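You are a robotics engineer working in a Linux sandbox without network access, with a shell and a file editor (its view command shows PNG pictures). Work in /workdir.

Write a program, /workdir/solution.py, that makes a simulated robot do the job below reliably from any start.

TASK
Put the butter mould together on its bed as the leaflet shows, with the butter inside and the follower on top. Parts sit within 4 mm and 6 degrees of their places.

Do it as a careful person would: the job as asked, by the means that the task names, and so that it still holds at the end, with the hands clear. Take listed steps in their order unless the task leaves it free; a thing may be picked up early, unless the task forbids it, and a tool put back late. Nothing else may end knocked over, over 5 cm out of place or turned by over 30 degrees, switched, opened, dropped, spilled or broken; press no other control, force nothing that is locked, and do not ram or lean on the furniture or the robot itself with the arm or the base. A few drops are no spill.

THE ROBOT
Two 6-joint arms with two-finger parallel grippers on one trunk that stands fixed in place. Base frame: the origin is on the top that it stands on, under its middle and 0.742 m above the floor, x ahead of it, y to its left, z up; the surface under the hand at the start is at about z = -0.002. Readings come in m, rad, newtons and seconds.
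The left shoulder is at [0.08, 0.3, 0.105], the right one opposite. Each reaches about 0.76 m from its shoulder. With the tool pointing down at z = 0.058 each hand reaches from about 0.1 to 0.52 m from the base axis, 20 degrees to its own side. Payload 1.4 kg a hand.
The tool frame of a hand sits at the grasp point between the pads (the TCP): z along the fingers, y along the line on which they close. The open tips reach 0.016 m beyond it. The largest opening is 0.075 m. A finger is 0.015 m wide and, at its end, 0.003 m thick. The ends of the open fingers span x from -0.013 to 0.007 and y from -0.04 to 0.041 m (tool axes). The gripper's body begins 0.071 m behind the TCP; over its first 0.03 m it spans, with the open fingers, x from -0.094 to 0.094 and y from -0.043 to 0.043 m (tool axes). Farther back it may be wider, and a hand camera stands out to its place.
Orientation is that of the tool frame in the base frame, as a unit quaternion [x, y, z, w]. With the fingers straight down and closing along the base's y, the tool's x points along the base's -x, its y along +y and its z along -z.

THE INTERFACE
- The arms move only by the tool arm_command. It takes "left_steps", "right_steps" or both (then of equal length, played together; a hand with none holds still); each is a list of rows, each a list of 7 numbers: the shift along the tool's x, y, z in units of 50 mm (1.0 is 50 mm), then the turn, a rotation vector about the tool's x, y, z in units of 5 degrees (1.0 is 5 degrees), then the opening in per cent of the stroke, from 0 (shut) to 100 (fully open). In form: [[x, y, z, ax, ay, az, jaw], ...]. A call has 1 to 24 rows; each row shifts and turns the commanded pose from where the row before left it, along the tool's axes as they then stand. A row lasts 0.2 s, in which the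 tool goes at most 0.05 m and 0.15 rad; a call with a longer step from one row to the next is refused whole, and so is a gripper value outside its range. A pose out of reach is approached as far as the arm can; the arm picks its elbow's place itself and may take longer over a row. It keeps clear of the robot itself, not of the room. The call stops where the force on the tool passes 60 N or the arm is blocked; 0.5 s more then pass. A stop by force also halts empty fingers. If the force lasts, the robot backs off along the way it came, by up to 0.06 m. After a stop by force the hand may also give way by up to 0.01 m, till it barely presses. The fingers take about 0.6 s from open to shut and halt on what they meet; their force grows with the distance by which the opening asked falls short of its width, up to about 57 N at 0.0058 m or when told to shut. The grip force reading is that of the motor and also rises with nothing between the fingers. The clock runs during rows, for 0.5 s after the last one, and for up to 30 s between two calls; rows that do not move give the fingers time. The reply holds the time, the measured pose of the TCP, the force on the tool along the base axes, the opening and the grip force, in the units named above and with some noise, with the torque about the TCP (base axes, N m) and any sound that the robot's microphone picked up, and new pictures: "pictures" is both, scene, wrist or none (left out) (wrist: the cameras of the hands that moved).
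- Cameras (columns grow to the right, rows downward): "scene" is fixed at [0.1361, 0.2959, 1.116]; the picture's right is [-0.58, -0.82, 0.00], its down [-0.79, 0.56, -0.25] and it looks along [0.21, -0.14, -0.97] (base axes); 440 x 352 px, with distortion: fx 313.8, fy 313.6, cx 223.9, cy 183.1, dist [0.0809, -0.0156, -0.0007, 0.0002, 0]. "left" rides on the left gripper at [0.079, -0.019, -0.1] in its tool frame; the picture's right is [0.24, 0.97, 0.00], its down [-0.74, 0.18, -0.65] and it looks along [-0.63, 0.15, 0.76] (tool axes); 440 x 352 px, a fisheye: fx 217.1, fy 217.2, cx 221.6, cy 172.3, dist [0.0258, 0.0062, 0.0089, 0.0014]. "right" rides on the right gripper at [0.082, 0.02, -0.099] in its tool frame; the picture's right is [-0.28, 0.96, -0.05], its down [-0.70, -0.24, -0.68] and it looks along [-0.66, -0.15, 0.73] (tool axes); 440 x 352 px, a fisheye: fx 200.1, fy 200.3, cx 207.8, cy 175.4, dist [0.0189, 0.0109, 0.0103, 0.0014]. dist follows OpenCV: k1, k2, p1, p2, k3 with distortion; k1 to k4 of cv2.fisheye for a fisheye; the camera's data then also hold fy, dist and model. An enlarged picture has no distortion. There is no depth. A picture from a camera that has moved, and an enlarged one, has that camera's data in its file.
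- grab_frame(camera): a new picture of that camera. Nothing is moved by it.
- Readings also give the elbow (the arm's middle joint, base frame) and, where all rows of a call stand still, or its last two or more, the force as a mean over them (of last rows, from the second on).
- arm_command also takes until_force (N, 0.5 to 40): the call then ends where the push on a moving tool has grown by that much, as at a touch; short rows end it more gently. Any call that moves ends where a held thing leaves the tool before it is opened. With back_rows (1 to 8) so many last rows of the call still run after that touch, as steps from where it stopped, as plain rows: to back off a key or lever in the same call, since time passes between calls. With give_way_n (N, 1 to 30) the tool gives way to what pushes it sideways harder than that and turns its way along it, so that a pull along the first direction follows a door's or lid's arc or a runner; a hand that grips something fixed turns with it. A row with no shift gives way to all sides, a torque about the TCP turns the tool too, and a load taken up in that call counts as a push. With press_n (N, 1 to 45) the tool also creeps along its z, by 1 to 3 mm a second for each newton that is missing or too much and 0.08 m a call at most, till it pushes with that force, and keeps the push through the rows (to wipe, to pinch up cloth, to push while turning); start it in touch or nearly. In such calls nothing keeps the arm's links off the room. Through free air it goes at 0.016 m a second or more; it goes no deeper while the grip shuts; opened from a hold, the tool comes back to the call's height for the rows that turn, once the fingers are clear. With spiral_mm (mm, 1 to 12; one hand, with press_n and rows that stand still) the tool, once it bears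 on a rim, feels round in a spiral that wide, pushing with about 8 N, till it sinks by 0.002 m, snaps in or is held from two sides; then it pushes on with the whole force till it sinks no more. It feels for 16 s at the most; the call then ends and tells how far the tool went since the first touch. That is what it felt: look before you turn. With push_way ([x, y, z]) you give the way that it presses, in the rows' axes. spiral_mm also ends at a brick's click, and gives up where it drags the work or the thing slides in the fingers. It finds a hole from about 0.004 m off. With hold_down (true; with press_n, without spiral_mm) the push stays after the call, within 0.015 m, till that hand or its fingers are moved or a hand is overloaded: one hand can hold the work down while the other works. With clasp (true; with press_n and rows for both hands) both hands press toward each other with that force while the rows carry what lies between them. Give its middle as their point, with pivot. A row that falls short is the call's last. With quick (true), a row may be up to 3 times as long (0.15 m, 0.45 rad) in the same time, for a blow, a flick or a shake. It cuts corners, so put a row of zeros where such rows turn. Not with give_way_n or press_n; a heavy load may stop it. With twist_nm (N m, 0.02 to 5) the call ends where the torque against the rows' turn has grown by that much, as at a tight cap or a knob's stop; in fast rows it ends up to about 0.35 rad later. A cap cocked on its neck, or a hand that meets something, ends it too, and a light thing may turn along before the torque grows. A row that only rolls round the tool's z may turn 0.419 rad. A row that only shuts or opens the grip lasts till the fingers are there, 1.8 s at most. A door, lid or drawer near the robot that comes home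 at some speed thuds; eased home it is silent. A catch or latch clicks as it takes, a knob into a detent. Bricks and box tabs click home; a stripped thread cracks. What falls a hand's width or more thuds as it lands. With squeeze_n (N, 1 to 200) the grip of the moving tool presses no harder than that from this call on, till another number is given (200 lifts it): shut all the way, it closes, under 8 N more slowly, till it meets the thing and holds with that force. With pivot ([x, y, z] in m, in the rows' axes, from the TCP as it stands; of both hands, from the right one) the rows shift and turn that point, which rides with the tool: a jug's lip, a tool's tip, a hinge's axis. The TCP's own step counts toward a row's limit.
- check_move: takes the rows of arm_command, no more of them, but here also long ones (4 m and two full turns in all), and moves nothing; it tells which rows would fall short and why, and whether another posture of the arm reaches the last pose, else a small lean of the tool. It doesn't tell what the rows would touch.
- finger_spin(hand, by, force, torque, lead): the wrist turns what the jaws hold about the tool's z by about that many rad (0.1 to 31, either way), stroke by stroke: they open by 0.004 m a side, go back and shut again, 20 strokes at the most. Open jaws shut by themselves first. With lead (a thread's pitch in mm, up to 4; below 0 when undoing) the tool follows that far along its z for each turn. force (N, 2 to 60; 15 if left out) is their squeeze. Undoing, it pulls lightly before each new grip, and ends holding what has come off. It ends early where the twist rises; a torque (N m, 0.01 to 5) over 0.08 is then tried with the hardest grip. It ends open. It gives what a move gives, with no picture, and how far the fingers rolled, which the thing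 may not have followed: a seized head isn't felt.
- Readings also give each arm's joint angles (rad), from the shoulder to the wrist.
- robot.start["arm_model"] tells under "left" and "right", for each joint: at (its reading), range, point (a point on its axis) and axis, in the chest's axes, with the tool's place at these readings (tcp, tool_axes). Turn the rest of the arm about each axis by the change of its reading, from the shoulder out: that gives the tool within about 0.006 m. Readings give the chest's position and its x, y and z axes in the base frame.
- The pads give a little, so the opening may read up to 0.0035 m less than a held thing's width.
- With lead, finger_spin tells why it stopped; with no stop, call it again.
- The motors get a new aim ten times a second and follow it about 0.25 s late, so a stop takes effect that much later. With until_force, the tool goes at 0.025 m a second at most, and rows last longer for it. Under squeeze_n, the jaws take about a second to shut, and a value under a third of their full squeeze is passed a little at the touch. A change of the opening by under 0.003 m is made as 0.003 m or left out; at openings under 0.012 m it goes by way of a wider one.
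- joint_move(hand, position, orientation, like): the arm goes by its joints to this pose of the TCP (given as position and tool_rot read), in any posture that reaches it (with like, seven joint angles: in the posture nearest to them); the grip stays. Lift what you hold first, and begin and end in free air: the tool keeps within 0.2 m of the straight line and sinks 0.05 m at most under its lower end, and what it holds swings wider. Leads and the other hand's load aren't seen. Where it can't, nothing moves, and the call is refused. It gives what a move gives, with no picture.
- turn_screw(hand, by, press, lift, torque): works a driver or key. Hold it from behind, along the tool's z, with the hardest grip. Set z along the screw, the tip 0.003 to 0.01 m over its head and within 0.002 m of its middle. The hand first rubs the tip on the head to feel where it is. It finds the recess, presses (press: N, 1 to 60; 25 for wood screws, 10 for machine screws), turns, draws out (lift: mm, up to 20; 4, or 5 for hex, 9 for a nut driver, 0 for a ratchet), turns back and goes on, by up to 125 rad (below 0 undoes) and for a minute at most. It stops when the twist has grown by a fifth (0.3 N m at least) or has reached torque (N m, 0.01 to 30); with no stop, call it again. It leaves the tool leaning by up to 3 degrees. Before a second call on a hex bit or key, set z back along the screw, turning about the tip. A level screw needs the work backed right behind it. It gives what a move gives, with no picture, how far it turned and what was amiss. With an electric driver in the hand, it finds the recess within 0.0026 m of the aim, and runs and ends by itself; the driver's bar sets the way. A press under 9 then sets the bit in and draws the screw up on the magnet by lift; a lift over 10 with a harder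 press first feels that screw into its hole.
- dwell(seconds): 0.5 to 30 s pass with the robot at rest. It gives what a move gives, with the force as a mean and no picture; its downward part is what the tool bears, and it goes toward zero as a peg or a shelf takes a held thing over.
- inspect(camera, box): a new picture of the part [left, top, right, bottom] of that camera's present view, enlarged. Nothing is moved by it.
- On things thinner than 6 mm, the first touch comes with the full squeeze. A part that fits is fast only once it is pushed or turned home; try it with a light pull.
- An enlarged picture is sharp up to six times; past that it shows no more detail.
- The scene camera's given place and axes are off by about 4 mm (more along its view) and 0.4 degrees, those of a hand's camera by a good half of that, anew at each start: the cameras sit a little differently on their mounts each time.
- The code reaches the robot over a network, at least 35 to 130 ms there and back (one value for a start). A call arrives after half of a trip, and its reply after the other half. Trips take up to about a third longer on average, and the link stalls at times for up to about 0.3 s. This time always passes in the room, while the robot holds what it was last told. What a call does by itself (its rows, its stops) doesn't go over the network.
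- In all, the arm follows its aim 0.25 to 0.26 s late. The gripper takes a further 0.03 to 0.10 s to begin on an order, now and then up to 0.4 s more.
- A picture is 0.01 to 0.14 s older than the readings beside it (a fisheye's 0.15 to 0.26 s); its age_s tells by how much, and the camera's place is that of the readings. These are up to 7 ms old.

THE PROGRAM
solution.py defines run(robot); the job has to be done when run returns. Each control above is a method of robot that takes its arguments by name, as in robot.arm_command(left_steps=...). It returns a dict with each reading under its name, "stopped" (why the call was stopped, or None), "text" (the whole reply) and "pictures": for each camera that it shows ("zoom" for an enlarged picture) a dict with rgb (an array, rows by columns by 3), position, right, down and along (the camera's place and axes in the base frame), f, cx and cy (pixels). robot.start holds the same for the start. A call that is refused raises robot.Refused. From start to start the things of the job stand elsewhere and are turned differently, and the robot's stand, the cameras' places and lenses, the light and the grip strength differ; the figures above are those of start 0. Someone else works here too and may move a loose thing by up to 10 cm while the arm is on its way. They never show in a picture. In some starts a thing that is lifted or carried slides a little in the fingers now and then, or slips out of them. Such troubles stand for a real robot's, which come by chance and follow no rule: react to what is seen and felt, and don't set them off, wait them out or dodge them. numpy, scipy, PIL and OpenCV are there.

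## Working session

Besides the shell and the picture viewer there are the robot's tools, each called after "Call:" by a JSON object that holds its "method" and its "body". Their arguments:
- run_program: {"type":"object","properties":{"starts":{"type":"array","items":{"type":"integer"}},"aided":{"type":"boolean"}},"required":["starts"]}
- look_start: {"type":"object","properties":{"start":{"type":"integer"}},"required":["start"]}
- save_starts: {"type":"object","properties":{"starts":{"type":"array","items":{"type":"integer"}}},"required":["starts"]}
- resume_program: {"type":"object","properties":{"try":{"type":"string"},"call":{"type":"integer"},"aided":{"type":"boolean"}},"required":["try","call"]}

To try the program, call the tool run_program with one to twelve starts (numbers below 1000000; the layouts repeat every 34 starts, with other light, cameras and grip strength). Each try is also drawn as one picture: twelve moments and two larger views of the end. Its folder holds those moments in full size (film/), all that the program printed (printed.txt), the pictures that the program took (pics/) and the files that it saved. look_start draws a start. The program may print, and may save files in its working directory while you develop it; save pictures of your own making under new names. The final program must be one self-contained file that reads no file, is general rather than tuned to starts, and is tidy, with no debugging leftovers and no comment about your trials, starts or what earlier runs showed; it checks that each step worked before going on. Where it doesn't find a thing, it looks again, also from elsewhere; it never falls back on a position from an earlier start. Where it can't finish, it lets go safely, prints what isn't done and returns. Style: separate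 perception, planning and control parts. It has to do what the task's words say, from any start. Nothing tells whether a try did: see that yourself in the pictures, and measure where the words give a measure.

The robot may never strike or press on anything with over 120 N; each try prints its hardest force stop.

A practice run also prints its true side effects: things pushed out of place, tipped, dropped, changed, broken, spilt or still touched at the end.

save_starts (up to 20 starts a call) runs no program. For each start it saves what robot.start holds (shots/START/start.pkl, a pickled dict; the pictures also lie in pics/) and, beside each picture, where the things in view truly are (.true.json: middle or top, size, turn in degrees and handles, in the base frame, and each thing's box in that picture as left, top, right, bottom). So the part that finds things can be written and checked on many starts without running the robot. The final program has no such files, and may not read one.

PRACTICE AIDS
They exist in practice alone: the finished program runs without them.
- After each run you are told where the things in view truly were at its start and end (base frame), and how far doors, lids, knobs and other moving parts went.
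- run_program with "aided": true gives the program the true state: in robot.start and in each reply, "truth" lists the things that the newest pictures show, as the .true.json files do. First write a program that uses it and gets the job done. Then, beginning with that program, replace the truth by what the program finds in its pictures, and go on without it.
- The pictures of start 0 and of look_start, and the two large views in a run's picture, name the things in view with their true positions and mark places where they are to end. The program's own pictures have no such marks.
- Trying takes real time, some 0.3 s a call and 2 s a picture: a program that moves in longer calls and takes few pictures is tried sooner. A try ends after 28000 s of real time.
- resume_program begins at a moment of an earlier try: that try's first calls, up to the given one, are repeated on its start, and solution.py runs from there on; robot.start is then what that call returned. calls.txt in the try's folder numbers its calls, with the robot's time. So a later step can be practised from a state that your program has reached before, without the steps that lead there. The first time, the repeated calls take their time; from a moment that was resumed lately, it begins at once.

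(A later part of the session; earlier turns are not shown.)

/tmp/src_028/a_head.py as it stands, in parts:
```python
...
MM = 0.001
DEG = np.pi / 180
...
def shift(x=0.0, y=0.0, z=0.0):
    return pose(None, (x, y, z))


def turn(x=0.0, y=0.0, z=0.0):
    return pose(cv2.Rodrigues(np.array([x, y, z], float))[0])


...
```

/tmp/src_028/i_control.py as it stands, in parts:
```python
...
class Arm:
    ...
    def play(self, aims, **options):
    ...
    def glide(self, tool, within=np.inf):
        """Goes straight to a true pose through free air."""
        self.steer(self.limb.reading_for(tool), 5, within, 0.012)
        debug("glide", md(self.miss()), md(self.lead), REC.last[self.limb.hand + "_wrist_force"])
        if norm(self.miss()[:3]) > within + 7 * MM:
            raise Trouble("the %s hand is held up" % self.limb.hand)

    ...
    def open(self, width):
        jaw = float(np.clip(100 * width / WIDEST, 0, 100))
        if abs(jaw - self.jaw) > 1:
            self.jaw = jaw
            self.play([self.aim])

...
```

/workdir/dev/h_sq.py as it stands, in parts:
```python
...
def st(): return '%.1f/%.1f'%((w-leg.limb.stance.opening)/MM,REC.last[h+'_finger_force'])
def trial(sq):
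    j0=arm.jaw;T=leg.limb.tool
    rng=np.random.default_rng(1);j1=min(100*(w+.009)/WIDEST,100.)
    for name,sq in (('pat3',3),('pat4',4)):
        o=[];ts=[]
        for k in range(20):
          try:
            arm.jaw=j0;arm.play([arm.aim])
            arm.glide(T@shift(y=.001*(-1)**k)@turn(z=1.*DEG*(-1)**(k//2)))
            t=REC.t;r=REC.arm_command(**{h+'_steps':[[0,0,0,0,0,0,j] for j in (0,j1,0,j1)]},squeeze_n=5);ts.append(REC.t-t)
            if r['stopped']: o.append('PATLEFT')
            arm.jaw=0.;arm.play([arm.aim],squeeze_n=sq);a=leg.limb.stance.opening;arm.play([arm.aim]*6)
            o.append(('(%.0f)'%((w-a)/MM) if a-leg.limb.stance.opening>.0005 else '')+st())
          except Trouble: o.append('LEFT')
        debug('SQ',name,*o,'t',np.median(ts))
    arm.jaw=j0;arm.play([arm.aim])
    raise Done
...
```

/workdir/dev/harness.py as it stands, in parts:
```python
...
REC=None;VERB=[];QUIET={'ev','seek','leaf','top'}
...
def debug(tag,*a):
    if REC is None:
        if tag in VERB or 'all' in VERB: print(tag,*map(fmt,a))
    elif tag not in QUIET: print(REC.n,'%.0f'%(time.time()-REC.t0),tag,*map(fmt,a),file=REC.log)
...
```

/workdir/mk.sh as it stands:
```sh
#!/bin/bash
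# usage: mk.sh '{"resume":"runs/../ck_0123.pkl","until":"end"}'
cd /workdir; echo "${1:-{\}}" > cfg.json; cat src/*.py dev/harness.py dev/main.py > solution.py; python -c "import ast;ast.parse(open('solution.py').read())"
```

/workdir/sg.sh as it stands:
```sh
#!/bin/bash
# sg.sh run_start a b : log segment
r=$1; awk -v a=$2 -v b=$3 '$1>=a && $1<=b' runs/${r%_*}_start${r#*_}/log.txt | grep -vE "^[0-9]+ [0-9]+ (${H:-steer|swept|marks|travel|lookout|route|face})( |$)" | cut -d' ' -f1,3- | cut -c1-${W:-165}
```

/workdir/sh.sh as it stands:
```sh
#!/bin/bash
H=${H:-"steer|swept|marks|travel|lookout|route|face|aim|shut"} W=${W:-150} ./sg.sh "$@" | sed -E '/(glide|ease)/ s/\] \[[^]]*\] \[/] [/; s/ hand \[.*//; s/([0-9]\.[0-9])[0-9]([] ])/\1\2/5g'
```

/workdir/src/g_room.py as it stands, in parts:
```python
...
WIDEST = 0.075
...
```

```bash
cd /workdir && rm -rf runs/034*/pics; grep -h SQ runs/034*/log.txt | cut -d' ' -f4-;  W=170 ./sh.sh 030_366 480 570 | grep -v "look side\|look end"
```

```text
pat3 1.8/4.1 2.2/5.4 2.2/4.9 2.3/4.9 1.7/3.5 (3)5.0/7.2 4.6/5.4 3.4/2.2 (5)5.2/7.0 4.9/4.9 3.8/2.3 5.0/4.0 4.4/4.8 4.7/3.8 4.6/3.7 4.6/2.9 (5)6.5/6.4 5.4/1.7 5.7/2.6 6.2/2.9 t 4.10
pat4 (7)7.1/8.3 (6)8.1/7.5 7.8/6.2 7.4/5.2 5.8/3.0 7.4/4.8 7.8/6.2 7.6/6.4 5.7/2.7 (8)8.9/7.7 7.9/3.6 8.4/6.0 8.2/7.7 8.1/5.0 7.9/4.9 9.5/7.6 7.8/5.6 8.4/3.7 8.7/5.4 8.6/4.5 t 4.70
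pat3 2.7/5.6 2.4/4.5 2.2/4.1 2.2/3.7 1.9/4.0 2.4/4.6 3.3/5.5 2.2/2.2 2.2/2.6 2.7/3.5 2.4/3.3 2.4/3.0 2.7/3.2 2.4/3.1 2.4/3.2 2.4/2.7 2.2/2.0 2.7/3.1 2.2/3.2 2.7/2.8 t 4.20
pat4 2.2/2.6 2.4/2.7 2.4/3.3 (4)7.7/17.2 5.6/2.6 5.6/3.0 5.6/2.7 (6)7.4/7.4 (7)7.7/6.8 8.0/7.2 7.4/6.0 7.4/5.4 7.4/6.0 6.8/3.4 7.4/6.3 7.7/6.0 7.4/4.6 7.7/7.4 6.5/2.8 7.7/6.8 t 4.65
pat3 2.0/3.6 2.7/5.6 2.7/5.8 2.2/3.6 2.2/4.0 2.4/4.2 2.0/4.2 2.7/5.8 2.0/3.6 2.6/4.2 2.4/4.3 2.0/3.7 2.6/5.5 2.0/2.8 2.6/4.8 2.6/5.1 2.4/5.2 2.9/6.5 (1)6.3/17.4 4.9/3.5 t 4.00
pat4 5.1/4.1 5.1/3.8 5.6/6.3 4.9/3.9 3.8/2.4 6.0/7.6 5.4/6.2 5.3/4.6 5.3/4.9 5.1/4.2 5.4/6.4 6.0/7.3 (6)7.2/7.9 (8)9.8/7.9 9.0/4.4 8.7/2.8 8.3/3.6 10.1/7.8 10.7/8.3 9.2/3.3 t 4.45
481 look bar  4 0.59 936 0.99 1.00 all 0.60 body [0.2 0.0 0.3 1.1 -0.0 0.1]
483 glide [0.55 -0.40 0.04 -0.15 0.2 0.3] [-0.2 -1.0 -0.8]
487 look bar  4 0.56 1032 0.98 0.99 all 0.58 body [0.0 -0.0 -0.1 -0.3 -0.0 -0.0]
488 glide [0.33 -0.77 0.84 -0.07 -0.1 0.3] [-0.4 -0.2 -0.1]
491 glide [0.06 0.61 -0.76 0.30 0.1 0.0] [0.0 0.8 -0.3]
495 look bar held 4 0.63 1049 0.84 0.94 all 0.58 body [1.7 -1.0 -0.5 -0.4 -0.4 -0.1]
495 BRING False 7.08 <-0.2 1.5 31.8 116.4 -116.6 20.5> <201.1 237.0 44.6 0.0 0.0 -37.5>
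501 look bar held 4 0.52 712 0.82 0.94 all 0.56 body [0.0 0.4 -0.6 0.6 -0.2 -0.2]
501 follow pin 0.21 276 [0.36 -1.78 2.37 -0.9 0.1 0.2]
502 glide [0.15 -0.82 0.35 -0.07 -0.1 0.1] [-0.5 -0.3 -1.2]
503 glide [-0.54 -0.16 -0.60 -0.03 0.3 -0.0] [0.5 0.0 -0.9]
507 look bar held 4 0.52 776 0.77 0.94 all 0.57 body [0.0 -0.0 -0.2 -0.5 -0.1 -0.0]
507 follow pin 0.23 218 [0.05 -2.26 -0.30 1.9 0.1 -0.4]
508 glide [-0.25 0.08 -0.04 -0.12 0.1 0.1] [0.4 1.1 -0.8]
509 ease 1 4 [0.25 0.11 -0.64 -0.17 -0.0 -0.0] [-0.4 -0.1 -0.8]
510 ease 2 4 [0.65 -0.45 -0.05 0.07 -0.1 0.3] [0.0 0.6 -0.9]
511 ease 3 4 [1.65 0.68 -0.95 0.12 0.0 -0.0] [-0.1 0.6 -0.3]
512 ease 4 4 [0.05 0.22 0.55 0.14 0.1 0.0] [-0.3 0.4 -1.2]
513 ease 1 4 [0.18 1.25 0.01 -0.06 -0.1 0.1] [0.1 0.5 -0.3]
514 ease 2 4 [0.11 -0.61 0.07 0.01 -0.1 0.3] [0.0 0.0 -0.5]
515 ease 3 4 [0.04 -1.07 -0.26 0.12 0.0 0.3] [0.0 0.1 -0.2]
516 TEXT left hand out of reach, approached as far as the arm can: row 1 (row 1: the arm would meet the robot's body; short by 0.003 m and 0.017 rad)
516 TROUBLE a pose was out of reach
519 glide [-0.00 -0.00 0.00 -0.00 -0.0 -0.0] [0.4 -0.2 -0.7]
523 look bar held 4 0.48 829 0.79 0.88 all 0.54 body [0.0 -0.2 0.6 -0.4 -0.1 0.0]
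523 follow pin 0.23 137 [0.45 -2.45 2.85 -6.8 0.6 1.7]
525 BRING False 9.57 <-0.1 1.2 32.1 116.6 -116.3 19.7> <201.1 237.0 44.6 0.0 0.0 -37.5>
531 look bar held 4 0.50 704 0.81 0.88 all 0.55 body [-0.0 -0.0 0.1 0.5 0.1 0.0]
531 follow pin 0.22 113 [0.51 -3.36 3.17 -5.2 0.4 1.3]
532 glide [-0.48 0.92 0.77 0.27 0.0 -0.7] [0.1 0.0 -0.6]
533 glide [-0.38 0.92 0.27 0.02 -0.0 -0.1] [-0.6 0.9 -0.1]
537 look bar held 4 0.52 804 0.78 0.92 all 0.56 body [-0.2 0.0 -0.1 0.0 -0.0 -0.0]
537 follow pin 0.23 117 [-1.11 -2.53 -1.68 -6.2 0.3 1.5]
538 glide [-0.30 0.77 0.33 0.05 -0.0 -0.2] [-0.1 -0.5 -1.9]
539 ease 1 1 [-0.30 0.77 0.33 0.05 -0.0 -0.2] [0.5 0.0 -1.2]
540 ease 1 3 [0.62 0.29 0.03 -0.17 0.0 0.1] [-0.6 0.5 0.1]
541 ease 2 3 [-0.27 0.21 -0.58 0.04 0.1 0.1] [0.1 0.5 -0.7]
542 TEXT left hand out of reach, approached as far as the arm can: row 1 (row 1: the arm would meet the robot's body; short by 0.003 m and 0.017 rad)
542 TROUBLE a pose was out of reach
545 glide [-0.00 -0.00 0.00 0.00 -0.0 -0.0] [0.5 0.3 -0.5]
549 look bar held 4 0.50 873 0.79 0.88 all 0.54 body [0.2 -0.0 -0.1 -0.4 -0.1 -0.0]
549 follow pin 0.25 141 [0.24 -0.10 0.62 -10.4 0.9 2.6]
551 BRING False 10.98 <0.0 1.3 32.2 116.5 -116.2 19.8> <189.4 246.0 44.6 0.0 0.0 -37.5>
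555 look bar held 4 0.50 744 0.79 0.88 all 0.54 body [-0.0 -0.0 0.1 0.2 -0.0 0.0]
555 follow pin 0.25 116 [0.50 -3.06 3.17 -5.7 0.4 1.4]
556 glide [-0.07 1.22 0.65 0.12 0.1 -0.5] [-1.0 -0.9 0.1]
557 glide [0.03 0.82 0.45 0.21 -0.2 -0.0] [-0.6 0.4 -0.1]
561 look bar held 4 0.51 804 0.77 0.91 all 0.55 body [-0.1 0.1 -0.1 0.0 -0.0 -0.0]
561 follow pin 0.22 133 [-0.37 -3.15 -0.23 -5.0 0.2 1.2]
563 glide [0.53 0.46 0.15 0.07 -0.3 0.0] [0.2 0.7 0.8]
564 ease 1 1 [0.33 -0.14 -0.85 -0.05 0.2 -0.0] [-0.1 0.0 0.5]
565 ease 1 3 [0.82 0.30 -0.16 0.00 -0.0 0.1] [0.4 -0.2 0.1]
566 ease 2 3 [0.50 -5.86 -0.06 -0.10 -0.0 2.2] [0.9 0.7 -0.9]
567 TEXT left hand out of reach, approached as far as the arm can: row 4 (row 4: the arm would meet the robot's body; short by 0.005 m and 0.017 rad)
567 TROUBLE a pose was out of reach
570 glide [0.30 0.40 0.00 0.15 -0.0 -0.0] [-0.6 -0.5 -0.6]
```

```bash
cd /workdir && for r in 343 351 371; do grep -v "look\|steer" runs/031_start$r/log.txt | grep -B1 STOPPED | head -1 | cut -c1-30; done; python - <<'E'
s=open('dev/h_sq.py').read()
a=s.index("    rng=np.random.default_rng(1)");b=s.index("    arm.jaw=j0;arm.play([arm.aim])\n    raise")
s=s[:a]+'''    rng=np.random.default_rng(1);o=[]
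    for k in range(30):
          try:
            arm.jaw=j0;arm.play([arm.aim]);o.append('|')
            arm.glide(T@shift(y=.001*(-1)**k)@turn(z=1.*DEG*(-1)**(k//2)))
            x=w+.006+rng.random()*.003;arm.open(x);F=0
            for _ in range(8):
                if F<0.6: x-=.00305
                else: arm.open(x+.00305);x-=(4.8-F)/1800
                arm.jaw=100*x/WIDEST;arm.play([arm.aim]*2);F=REC.last[h+'_finger_force']
                if F>.6: o.append('%.1f>%s'%((w-x)/MM,st()))
                if F>3.6: break
            arm.play([arm.aim]*6);o.append('%.1f'%REC.last[h+'_finger_force'])
          except Trouble: o.append('LEFT')
    debug('SQ',*o)
'''+s[b:]
open('dev/h_sq.py','w').write(s)
E
./mk.sh '{"hook":"h_sq.py","steps":0}'
```

```text
56 144 glide [-0.54 0.96 0.23 
50 134 glide [0.52 0.03 -0.30 
56 141 glide [0.48 0.31 -0.83 
```

Call:
{"method": "run_program", "body": {"starts": [365,343,351], "aided": true}}

```text
start 365: the program ran to its end; ended at 377 s after 359 calls; force stops 0; side effects: bm butter broken; picture: runs/035_start365/film.png
truly, at the start (base frame, m): long mould side middle [0.456, 0.035, 0.035], turned -116.0 degrees; short mould end middle [0.426, 0.108, 0.031], turned 64.0 degrees; tie bar middle [0.283, -0.215, 0.01], turned 168.0 degrees; brass pin middle [0.265, -0.014, 0.005], turned 18.0 degrees; long mould side middle [0.499, 0.015, 0.035], turned -116.0 degrees; short mould end middle [0.38, 0.013, 0.031], turned 62.0 degrees; tie bar middle [0.182, -0.117, 0.01], turned 98.0 degrees; brass pin middle [0.108, 0.068, 0.005], turned -114.0 degrees; butter pat middle [0.499, 0.297, 0.028], turned -18.0 degrees; knobbed follower middle [0.247, 0.438, 0.024], turned 114.0 degrees; marble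 slab middle [0.452, 0.282, 0.002], turned -121.0 degrees; buttermilk jug middle [0.343, -0.508, 0.103], turned 119.0 degrees; board holder middle [0.451, 0.038, 0.007], turned -116.0 degrees; butter mould leaflet middle [0.778, 0.26, 0.128], turned -115.0 degrees; pin holder middle [0.165, 0.009, 0.014], turned -152.0 degrees
truly, at the end (base frame, m): long mould side middle [0.456, 0.035, 0.035], turned -116.0 degrees; short mould end middle [0.426, 0.108, 0.031], turned 64.0 degrees; tie bar middle [0.283, -0.215, 0.01], turned 168.0 degrees; brass pin middle [0.265, -0.014, 0.005], turned 18.0 degrees; long mould side middle [0.499, 0.015, 0.035], turned -116.0 degrees; short mould end middle [0.38, 0.013, 0.031], turned 62.0 degrees; tie bar middle [0.182, -0.117, 0.01], turned 98.0 degrees; brass pin middle [0.108, 0.068, 0.005], turned -114.0 degrees; butter pat middle [0.496, 0.299, 0.028], turned -18.0 degrees; buttermilk jug middle [0.343, -0.508, 0.103], turned 119.0 degrees; marble slab middle [0.452, 0.282, 0.002], turned -121.0 degrees; pin holder middle [0.165, 0.009, 0.014], turned -152.0 degrees; board holder middle [0.451, 0.038, 0.007], turned -116.0 degrees
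Not in place: side, end, bar, pin, butter, follower.

start 343: the program ran to its end; ended at 389 s after 382 calls; force stops 0; side effects: bm butter broken; picture: runs/035_start343/film.png
truly, at the start (base frame, m): long mould side middle [0.465, 0.093, 0.032], turned -98.0 degrees; short mould end middle [0.409, 0.159, 0.028], turned -98.0 degrees; tie bar middle [0.395, -0.252, 0.005], turned -83.0 degrees; brass pin middle [0.397, -0.158, -0.001], turned 79.0 degrees; long mould side middle [0.518, 0.086, 0.032], turned -98.0 degrees; short mould end middle [0.393, 0.044, 0.028], turned 82.0 degrees; tie bar middle [0.422, -0.079, 0.005], turned 75.0 degrees; brass pin middle [0.249, -0.069, -0.001], turned 73.0 degrees; butter pat middle [0.448, 0.305, 0.024], turned -100.0 degrees; knobbed follower middle [0.308, 0.368, 0.02], turned -72.0 degrees; marble slab middle [0.427, 0.369, -0.004], turned -100.0 degrees; buttermilk jug middle [0.542, -0.431, 0.097], turned 55.0 degrees; board holder middle [0.459, 0.094, 0.002], turned -98.0 degrees; butter mould leaflet middle [0.722, 0.387, 0.123], turned -99.0 degrees; pin holder middle [0.123, -0.028, 0.015], turned -104.0 degrees
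truly, at the end (base frame, m): long mould side middle [0.465, 0.093, 0.032], turned -98.0 degrees; short mould end middle [0.409, 0.159, 0.028], turned -98.0 degrees; tie bar middle [0.395, -0.252, 0.005], turned -83.0 degrees; brass pin middle [0.397, -0.158, -0.001], turned 79.0 degrees; long mould side middle [0.518, 0.086, 0.032], turned -98.0 degrees; short mould end middle [0.393, 0.044, 0.028], turned 82.0 degrees; tie bar middle [0.422, -0.079, 0.005], turned 75.0 degrees; brass pin middle [0.249, -0.069, -0.001], turned 73.0 degrees; butter pat middle [0.449, 0.312, 0.024], turned -100.0 degrees; knobbed follower middle [0.308, 0.368, 0.02], turned -72.0 degrees; marble slab middle [0.427, 0.369, -0.004], turned -100.0 degrees; buttermilk jug middle [0.542, -0.431, 0.097], turned 55.0 degrees; pin holder middle [0.123, -0.028, 0.015], turned -104.0 degrees
Not in place: side, end, bar, pin, butter, follower.

start 351: the program ran to its end; ended at 360 s after 327 calls; force stops 0; side effects: bm butter broken; picture: runs/035_start351/film.png
truly, at the start (base frame, m): long mould side middle [0.521, 0.177, 0.032], turned -128.0 degrees; short mould end middle [0.505, 0.259, 0.028], turned 52.0 degrees; tie bar middle [0.352, -0.094, 0.006], turned -118.0 degrees; brass pin middle [0.169, 0.279, 0.001], turned 116.0 degrees; long mould side middle [0.56, 0.147, 0.032], turned -128.0 degrees; short mould end middle [0.438, 0.171, 0.028], turned 52.0 degrees; tie bar middle [0.387, 0.029, 0.006], turned 32.0 degrees; brass pin middle [0.282, 0.107, 0.001], turned 67.0 degrees; butter pat middle [0.322, 0.521, 0.017], turned 50.0 degrees; knobbed follower middle [0.585, 0.494, 0.025], turned -177.0 degrees; buttermilk jug middle [0.408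, -0.434, 0.099], turned 22.0 degrees; board holder middle [0.516, 0.181, 0.003], turned -128.0 degrees; marble slab middle [0.496, 0.438, -0.002], turned -90.0 degrees; pin holder middle [0.182, 0.119, 0.016], turned -88.0 degrees; butter mould leaflet middle [0.822, 0.452, 0.136], turned -117.0 degrees
truly, at the end (base frame, m): long mould side middle [0.521, 0.177, 0.032], turned -128.0 degrees; short mould end middle [0.505, 0.259, 0.028], turned 52.0 degrees; tie bar middle [0.352, -0.094, 0.006], turned -118.0 degrees; brass pin middle [0.169, 0.279, 0.001], turned 116.0 degrees; long mould side middle [0.56, 0.147, 0.032], turned -128.0 degrees; short mould end middle [0.438, 0.171, 0.028], turned 52.0 degrees; tie bar middle [0.387, 0.029, 0.006], turned 32.0 degrees; brass pin middle [0.282, 0.107, 0.001], turned 67.0 degrees; butter pat middle [0.321, 0.52, 0.017], turned 49.0 degrees; knobbed follower middle [0.585, 0.494, 0.025], turned -177.0 degrees; buttermilk jug middle [0.408, -0.434, 0.099], turned 22.0 degrees; marble slab middle [0.496, 0.438, -0.002], turned -90.0 degrees; board holder middle [0.516, 0.181, 0.003], turned -128.0 degrees; pin holder middle [0.182, 0.119, 0.016], turned -88.0 degrees
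Not in place: side, end, bar, pin, butter, follower.
```

```bash
cd /workdir && rm -rf runs/035*/pics; grep -h SQ runs/035*/log.txt | cut -d' ' -f4-
```

```text
| LEFT | LEFT | 5.8>6.6/5.3 5.5 | LEFT | LEFT | 8.0>9.2/5.1 5.5 | LEFT | 8.0>9.0/5.3 4.8 | LEFT | LEFT | LEFT | LEFT | 14.4>14.6/1.0 LEFT | 16.0>16.9/7.0 6.4 | 14.4>14.6/0.9 LEFT | LEFT | 14.9>14.6/1.1 LEFT | 0.1 | 0.1 | 0.1 | 0.0 | 0.1 | 0.0 | 0.0 | 0.5 | 0.1 | 0.2 | 0.1 | 0.1 | 0.1
| 1.6>2.3/5.4 5.4 | 0.3>0.3/1.0 2.4>1.5/3.1 3.4>2.6/5.7 5.5 | -3.4>-3.4/0.8 LEFT | 3.4>2.6/6.4 6.8 | 2.2>1.5/3.4 LEFT | 1.9>1.5/3.3 LEFT | 0.7>1.8/4.4 4.7 | 1.9>1.5/3.0 LEFT | LEFT | 6.1>5.8/0.7 8.4>7.9/6.0 6.2 | 7.0>6.7/3.0 LEFT | LEFT | LEFT | 6.9>6.7/2.9 LEFT | 7.6>7.9/6.5 6.0 | 7.9>7.3/4.1 4.1 | 5.8>7.6/3.9 3.7 | 8.0>7.6/6.2 4.9 | 5.6>5.5/0.9 LEFT | 8.5>7.6/4.0 4.7 | LEFT | 7.7>7.0/3.6 LEFT | 7.8>7.6/3.7 LEFT | 6.3>6.4/1.2 8.3>7.6/4.9 3.9 | 6.4>6.4/1.4 8.3>7.6/5.2 4.7 | LEFT | 7.6>7.3/4.1 3.2 | 8.4>7.6/4.1 3.5 | 8.8>8.2/6.8 6.8 | 6.3>6.1/1.4 LEFT
| 1.6>1.5/2.6 LEFT | LEFT | LEFT | 0.3>0.6/0.8 2.5>2.0/3.2 LEFT | 2.2>1.8/4.0 4.3 | LEFT | 6.8>6.3/3.3 LEFT | 8.0>7.1/4.9 5.5 | LEFT | 6.1>6.2/2.1 LEFT | LEFT | LEFT | 5.2>6.9/5.2 4.8 | LEFT | 5.3>5.3/0.7 LEFT | 7.9>7.4/6.6 6.3 | 5.8>6.9/5.7 5.4 | 11.1>10.8/0.7 13.4>12.6/6.9 6.3 | LEFT | 14.6>14.4/1.1 LEFT | 0.0 | 0.0 | 0.0 | 0.1 | 0.1 | 0.1 | 0.1 | 0.1 | 0.1 | 0.1
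```

```bash
cd /workdir && wc -l src/*.py && cat src/i_control.py
```

```text
   196 src/a_head.py
   236 src/b_shapes.py
   221 src/c_kit.py
   265 src/d_vision.py
   367 src/e_search.py
   541 src/f_scene.py
   176 src/g_room.py
   512 src/h_route.py
   166 src/i_control.py
   401 src/j_job.py
  3081 total


# ======================================================================================
# Control
# ======================================================================================

def strides(start, goal, length, angle):
    """Poses that lead evenly to the goal, in steps of at most this length and angle."""
    step = twist_between(start, goal)
    count = int(max(norm(step[:3]) / length, norm(step[3:]) / angle)) + 1
    return [blend(start, goal, k / count) for k in range(1, count)] + [goal]


class Arm:
    """Moves one arm. The soft joints stop short of their aim, so the aim is set ahead by a lead."""

    ROW_UNITS = np.array([0.05] * 3 + [5 * DEG] * 3)
    MOST_LEAD = np.array([6 * MM, 6 * MM, 8 * MM] + [1.5 * DEG] * 3)
    STIFFNESS = np.array([80, 80, 80, 10, 10, 10])      # N m for a radian, of each joint
    FRICTION = np.array([0.2, 0.42, 0.33, 0.22, 0.25, 0.21]) * DEG      # how far short of its aim a joint stops

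    def __init__(self, robot, limb, limbs):
        self.robot, self.limb, self.limbs = robot, limb, limbs
        self.aim, self.jaw = limb.stance.read, 100.0
        self.rebase()

    def braced(self, q):
        """The aims with which the joints bear the held part in these postures."""
        if not self.limb.held:
            return q
        heights = self.limb.kin.forward(q[..., None, :] + 1e-4 * np.eye(7, 6))[..., 2, :] @ self.limb.held.local[:, 3]
        return q + 9.81 * self.limb.load * (heights[..., :6] - heights[..., 6:]) / 1e-4 / self.STIFFNESS

    def rebase(self):
        """Counts from where the tool has come to rest."""
        self.target, self.lead = self.limb.stance.read, np.zeros(6)

    def aim_for(self, q, coming_from):
        """The aim with which the free arm comes to rest in a posture."""
        return self.limb.kin.forward(self.braced(q) + self.FRICTION * np.tanh((q - coming_from) / (0.15 * DEG)))

    def settle(self, before):
        """Makes good the drift of the robot's own record of the aim, after a free move from the given aim."""
        self.rebase()
        likely = self.aim_for(*self.limb.kin.solve(np.array([self.target, self.target @ inverse(self.aim) @ before])))
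        self.aim = blend(self.aim, likely, np.clip(size_of(twist_between(self.aim, likely)) / (5 * MM), 0.5, 1))

    def play(self, aims, **options):
        kin = self.limb.kin
        aims = [aim if aim is self.aim else kin.forward(np.clip(kin.solve(aim), *kin.limits())) for aim in aims]
        aims = [aim for a, b in zip([self.aim] + aims, aims) for aim in strides(a, b, 0.048, 0.148)]
        for first in range(0, len(aims), 24):
            some = np.array([self.aim, *aims[first:first + 24]])
            rows = [[*map(float, step), self.jaw] for step in twist_between(some[:-1], some[1:]).round(9) / self.ROW_UNITS]
            try:
                reply = self.robot.arm_command(**{self.limb.hand + "_steps": rows}, **options)
            except self.robot.Refused as refusal:
                self.rebase()
                raise Trouble(str(refusal))
            for limb in self.limbs.values():
                limb.update(reply)
            fault = reply["stopped"] or "out of reach" in reply["text"] and "a pose was out of reach"
            self.aim = self.limb.reading(reply) if fault else some[-1]
            if fault:
                self.rebase()
                raise Trouble(fault)

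    def sweep(self, postures, pace=1.0):
        """Runs through joint readings, with a soft start and end."""
        kin = self.limb.kin
        poses = kin.forward(np.clip(self.braced(postures), *kin.limits()))
        poses[0] = self.aim
        steps = twist_between(poses[:-1], poses[1:])
        clock = np.append(0, np.cumsum(np.maximum(norm(steps[:, :3]) / 0.04, norm(steps[:, 3:]) / 0.14) + 1e-9)) / pace
        count = int(clock[-1]) + 3
        speeds = np.minimum(np.minimum(np.arange(count) + 1, count - np.arange(count)), 3)
        places = np.interp(np.cumsum(speeds) / speeds.sum() * clock[-1], clock, np.arange(len(poses))) - 1e-9
        aims = [blend(poses[int(at)], poses[int(at) + 1], at % 1) for at in places]
        self.play(aims + aims[-1:])
        debug("swept", self.limb.hand, len(aims), md(twist_between(self.aim, self.limb.stance.read)))
        self.settle(aims[-3])

    def visit(self, postures):
        """Goes straight from one joint reading to the next."""
        stops = [self.limb.kin.solve(self.limb.stance.read)] + postures
        self.sweep(np.concatenate([np.linspace(a, b, 30) for a, b in zip(stops, stops[1:])]))

    def travel(self, path, pace=1.0):
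        """Follows a planned path of true postures."""
        limb, kin = self.limb, self.limb.kin
        knots = np.linspace(0, len(path) - 1, 7).astype(int)
        offsets = kin.solve(np.array([limb.stance.read, *map(limb.reading_for, kin.forward(path[knots[1:]]))])) - path[knots]
        self.sweep(path + np.transpose([np.interp(np.arange(len(path)), knots, column) for column in offsets.T]), pace)

    def miss(self):
        """From the reading to the target, along and about the world's axes."""
        read = self.limb.stance.read
        return np.append(self.target[:3, 3] - read[:3, 3], rotvec(self.target @ inverse(read)))

    def steer(self, target, tries, within, speed=0.008):
        self.target, miss = target, np.zeros(6)
        for _ in range(tries):
            plain = self.aim_for(*self.limb.kin.solve(np.array([target, self.limb.stance.read])))
            aim = pose(turn(*self.lead[3:])[:3, :3] @ plain[:3, :3], plain[:3, 3] + self.lead[:3])
            self.play(strides(self.aim, aim, speed, 8 * speed) + [aim])
            before, miss = miss, self.miss()
            gain = 0.35 if before[:3] @ miss[:3] < 0 else np.clip(size_of(miss) / (3.5 * MM), 0.35, 1)
            self.lead = np.clip(self.lead + gain * miss, -self.MOST_LEAD, self.MOST_LEAD)
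            debug("steer", md(miss), md(self.lead))
            if size_of(miss) < within:
                break

    def glide(self, tool, within=np.inf):
        """Goes straight to a true pose through free air."""
        self.steer(self.limb.reading_for(tool), 5, within, 0.012)
        debug("glide", md(self.miss()), md(self.lead), REC.last[self.limb.hand + "_wrist_force"])
        if norm(self.miss()[:3]) > within + 7 * MM:
            raise Trouble("the %s hand is held up" % self.limb.hand)

    def ease(self, tool, stride=0.008):
        """Leads the tool to a true pose through light touches; False where something stops it."""
        start, goal = self.target, self.limb.reading_for(tool)
        way = goal[:3, 3] - start[:3, 3]
        count = int(norm(way) / stride) + 1
        for k in range(1, count + 1):
            self.steer(blend(start, goal, k / count), 3 if k == count else 1, 1.0 * MM, 0.005)
            debug("ease", k, count, md(self.miss()), md(self.lead), REC.last[self.limb.hand + "_wrist_force"])
            if norm(self.miss()[:3]) > 5.5 * MM and not self.wiggle():
                return False
        return True

    def wiggle(self):
        """Rocks the tool while it goes on pushing; True if that has freed it."""
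        way, aim = unit(self.miss()[:3]), self.aim
        rocks = []
        for k in range(14):
            size = np.sin(np.pi * (k + 1) / 14)
            aside, about = (np.sin(k * rate + np.arange(3) * 2.1) * size for rate in (1.1, 0.75))
            rocks.append(shift(*np.cross(way, aside) * 6 * MM) @ aim @ turn(*about * 1.5 * DEG))
        self.play(rocks)
        debug("wiggle", md(self.miss()), REC.last[self.limb.hand + "_wrist_force"])
        return norm(self.miss()[:3]) < 4 * MM

    def relax(self):
        """Takes the push off whatever the tool touches."""
        self.lead = np.zeros(6)
        self.steer(self.limb.stance.read, 1, np.inf)

    def open(self, width):
        jaw = float(np.clip(100 * width / WIDEST, 0, 100))
        if abs(jaw - self.jaw) > 1:
            self.jaw = jaw
            self.play([self.aim])

    def shut(self, squeeze):
        self.jaw = 0.0
        self.play([self.aim] * 3, squeeze_n=squeeze)
        self.await_fingers()

    def await_fingers(self):
        for _ in range(8):
            before = self.limb.stance.opening
            self.play([self.aim])
            if before - self.limb.stance.opening < MM:
                break
        debug("shut", self.limb.stance.opening / MM, REC.last[self.limb.hand + "_finger_force"])
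```

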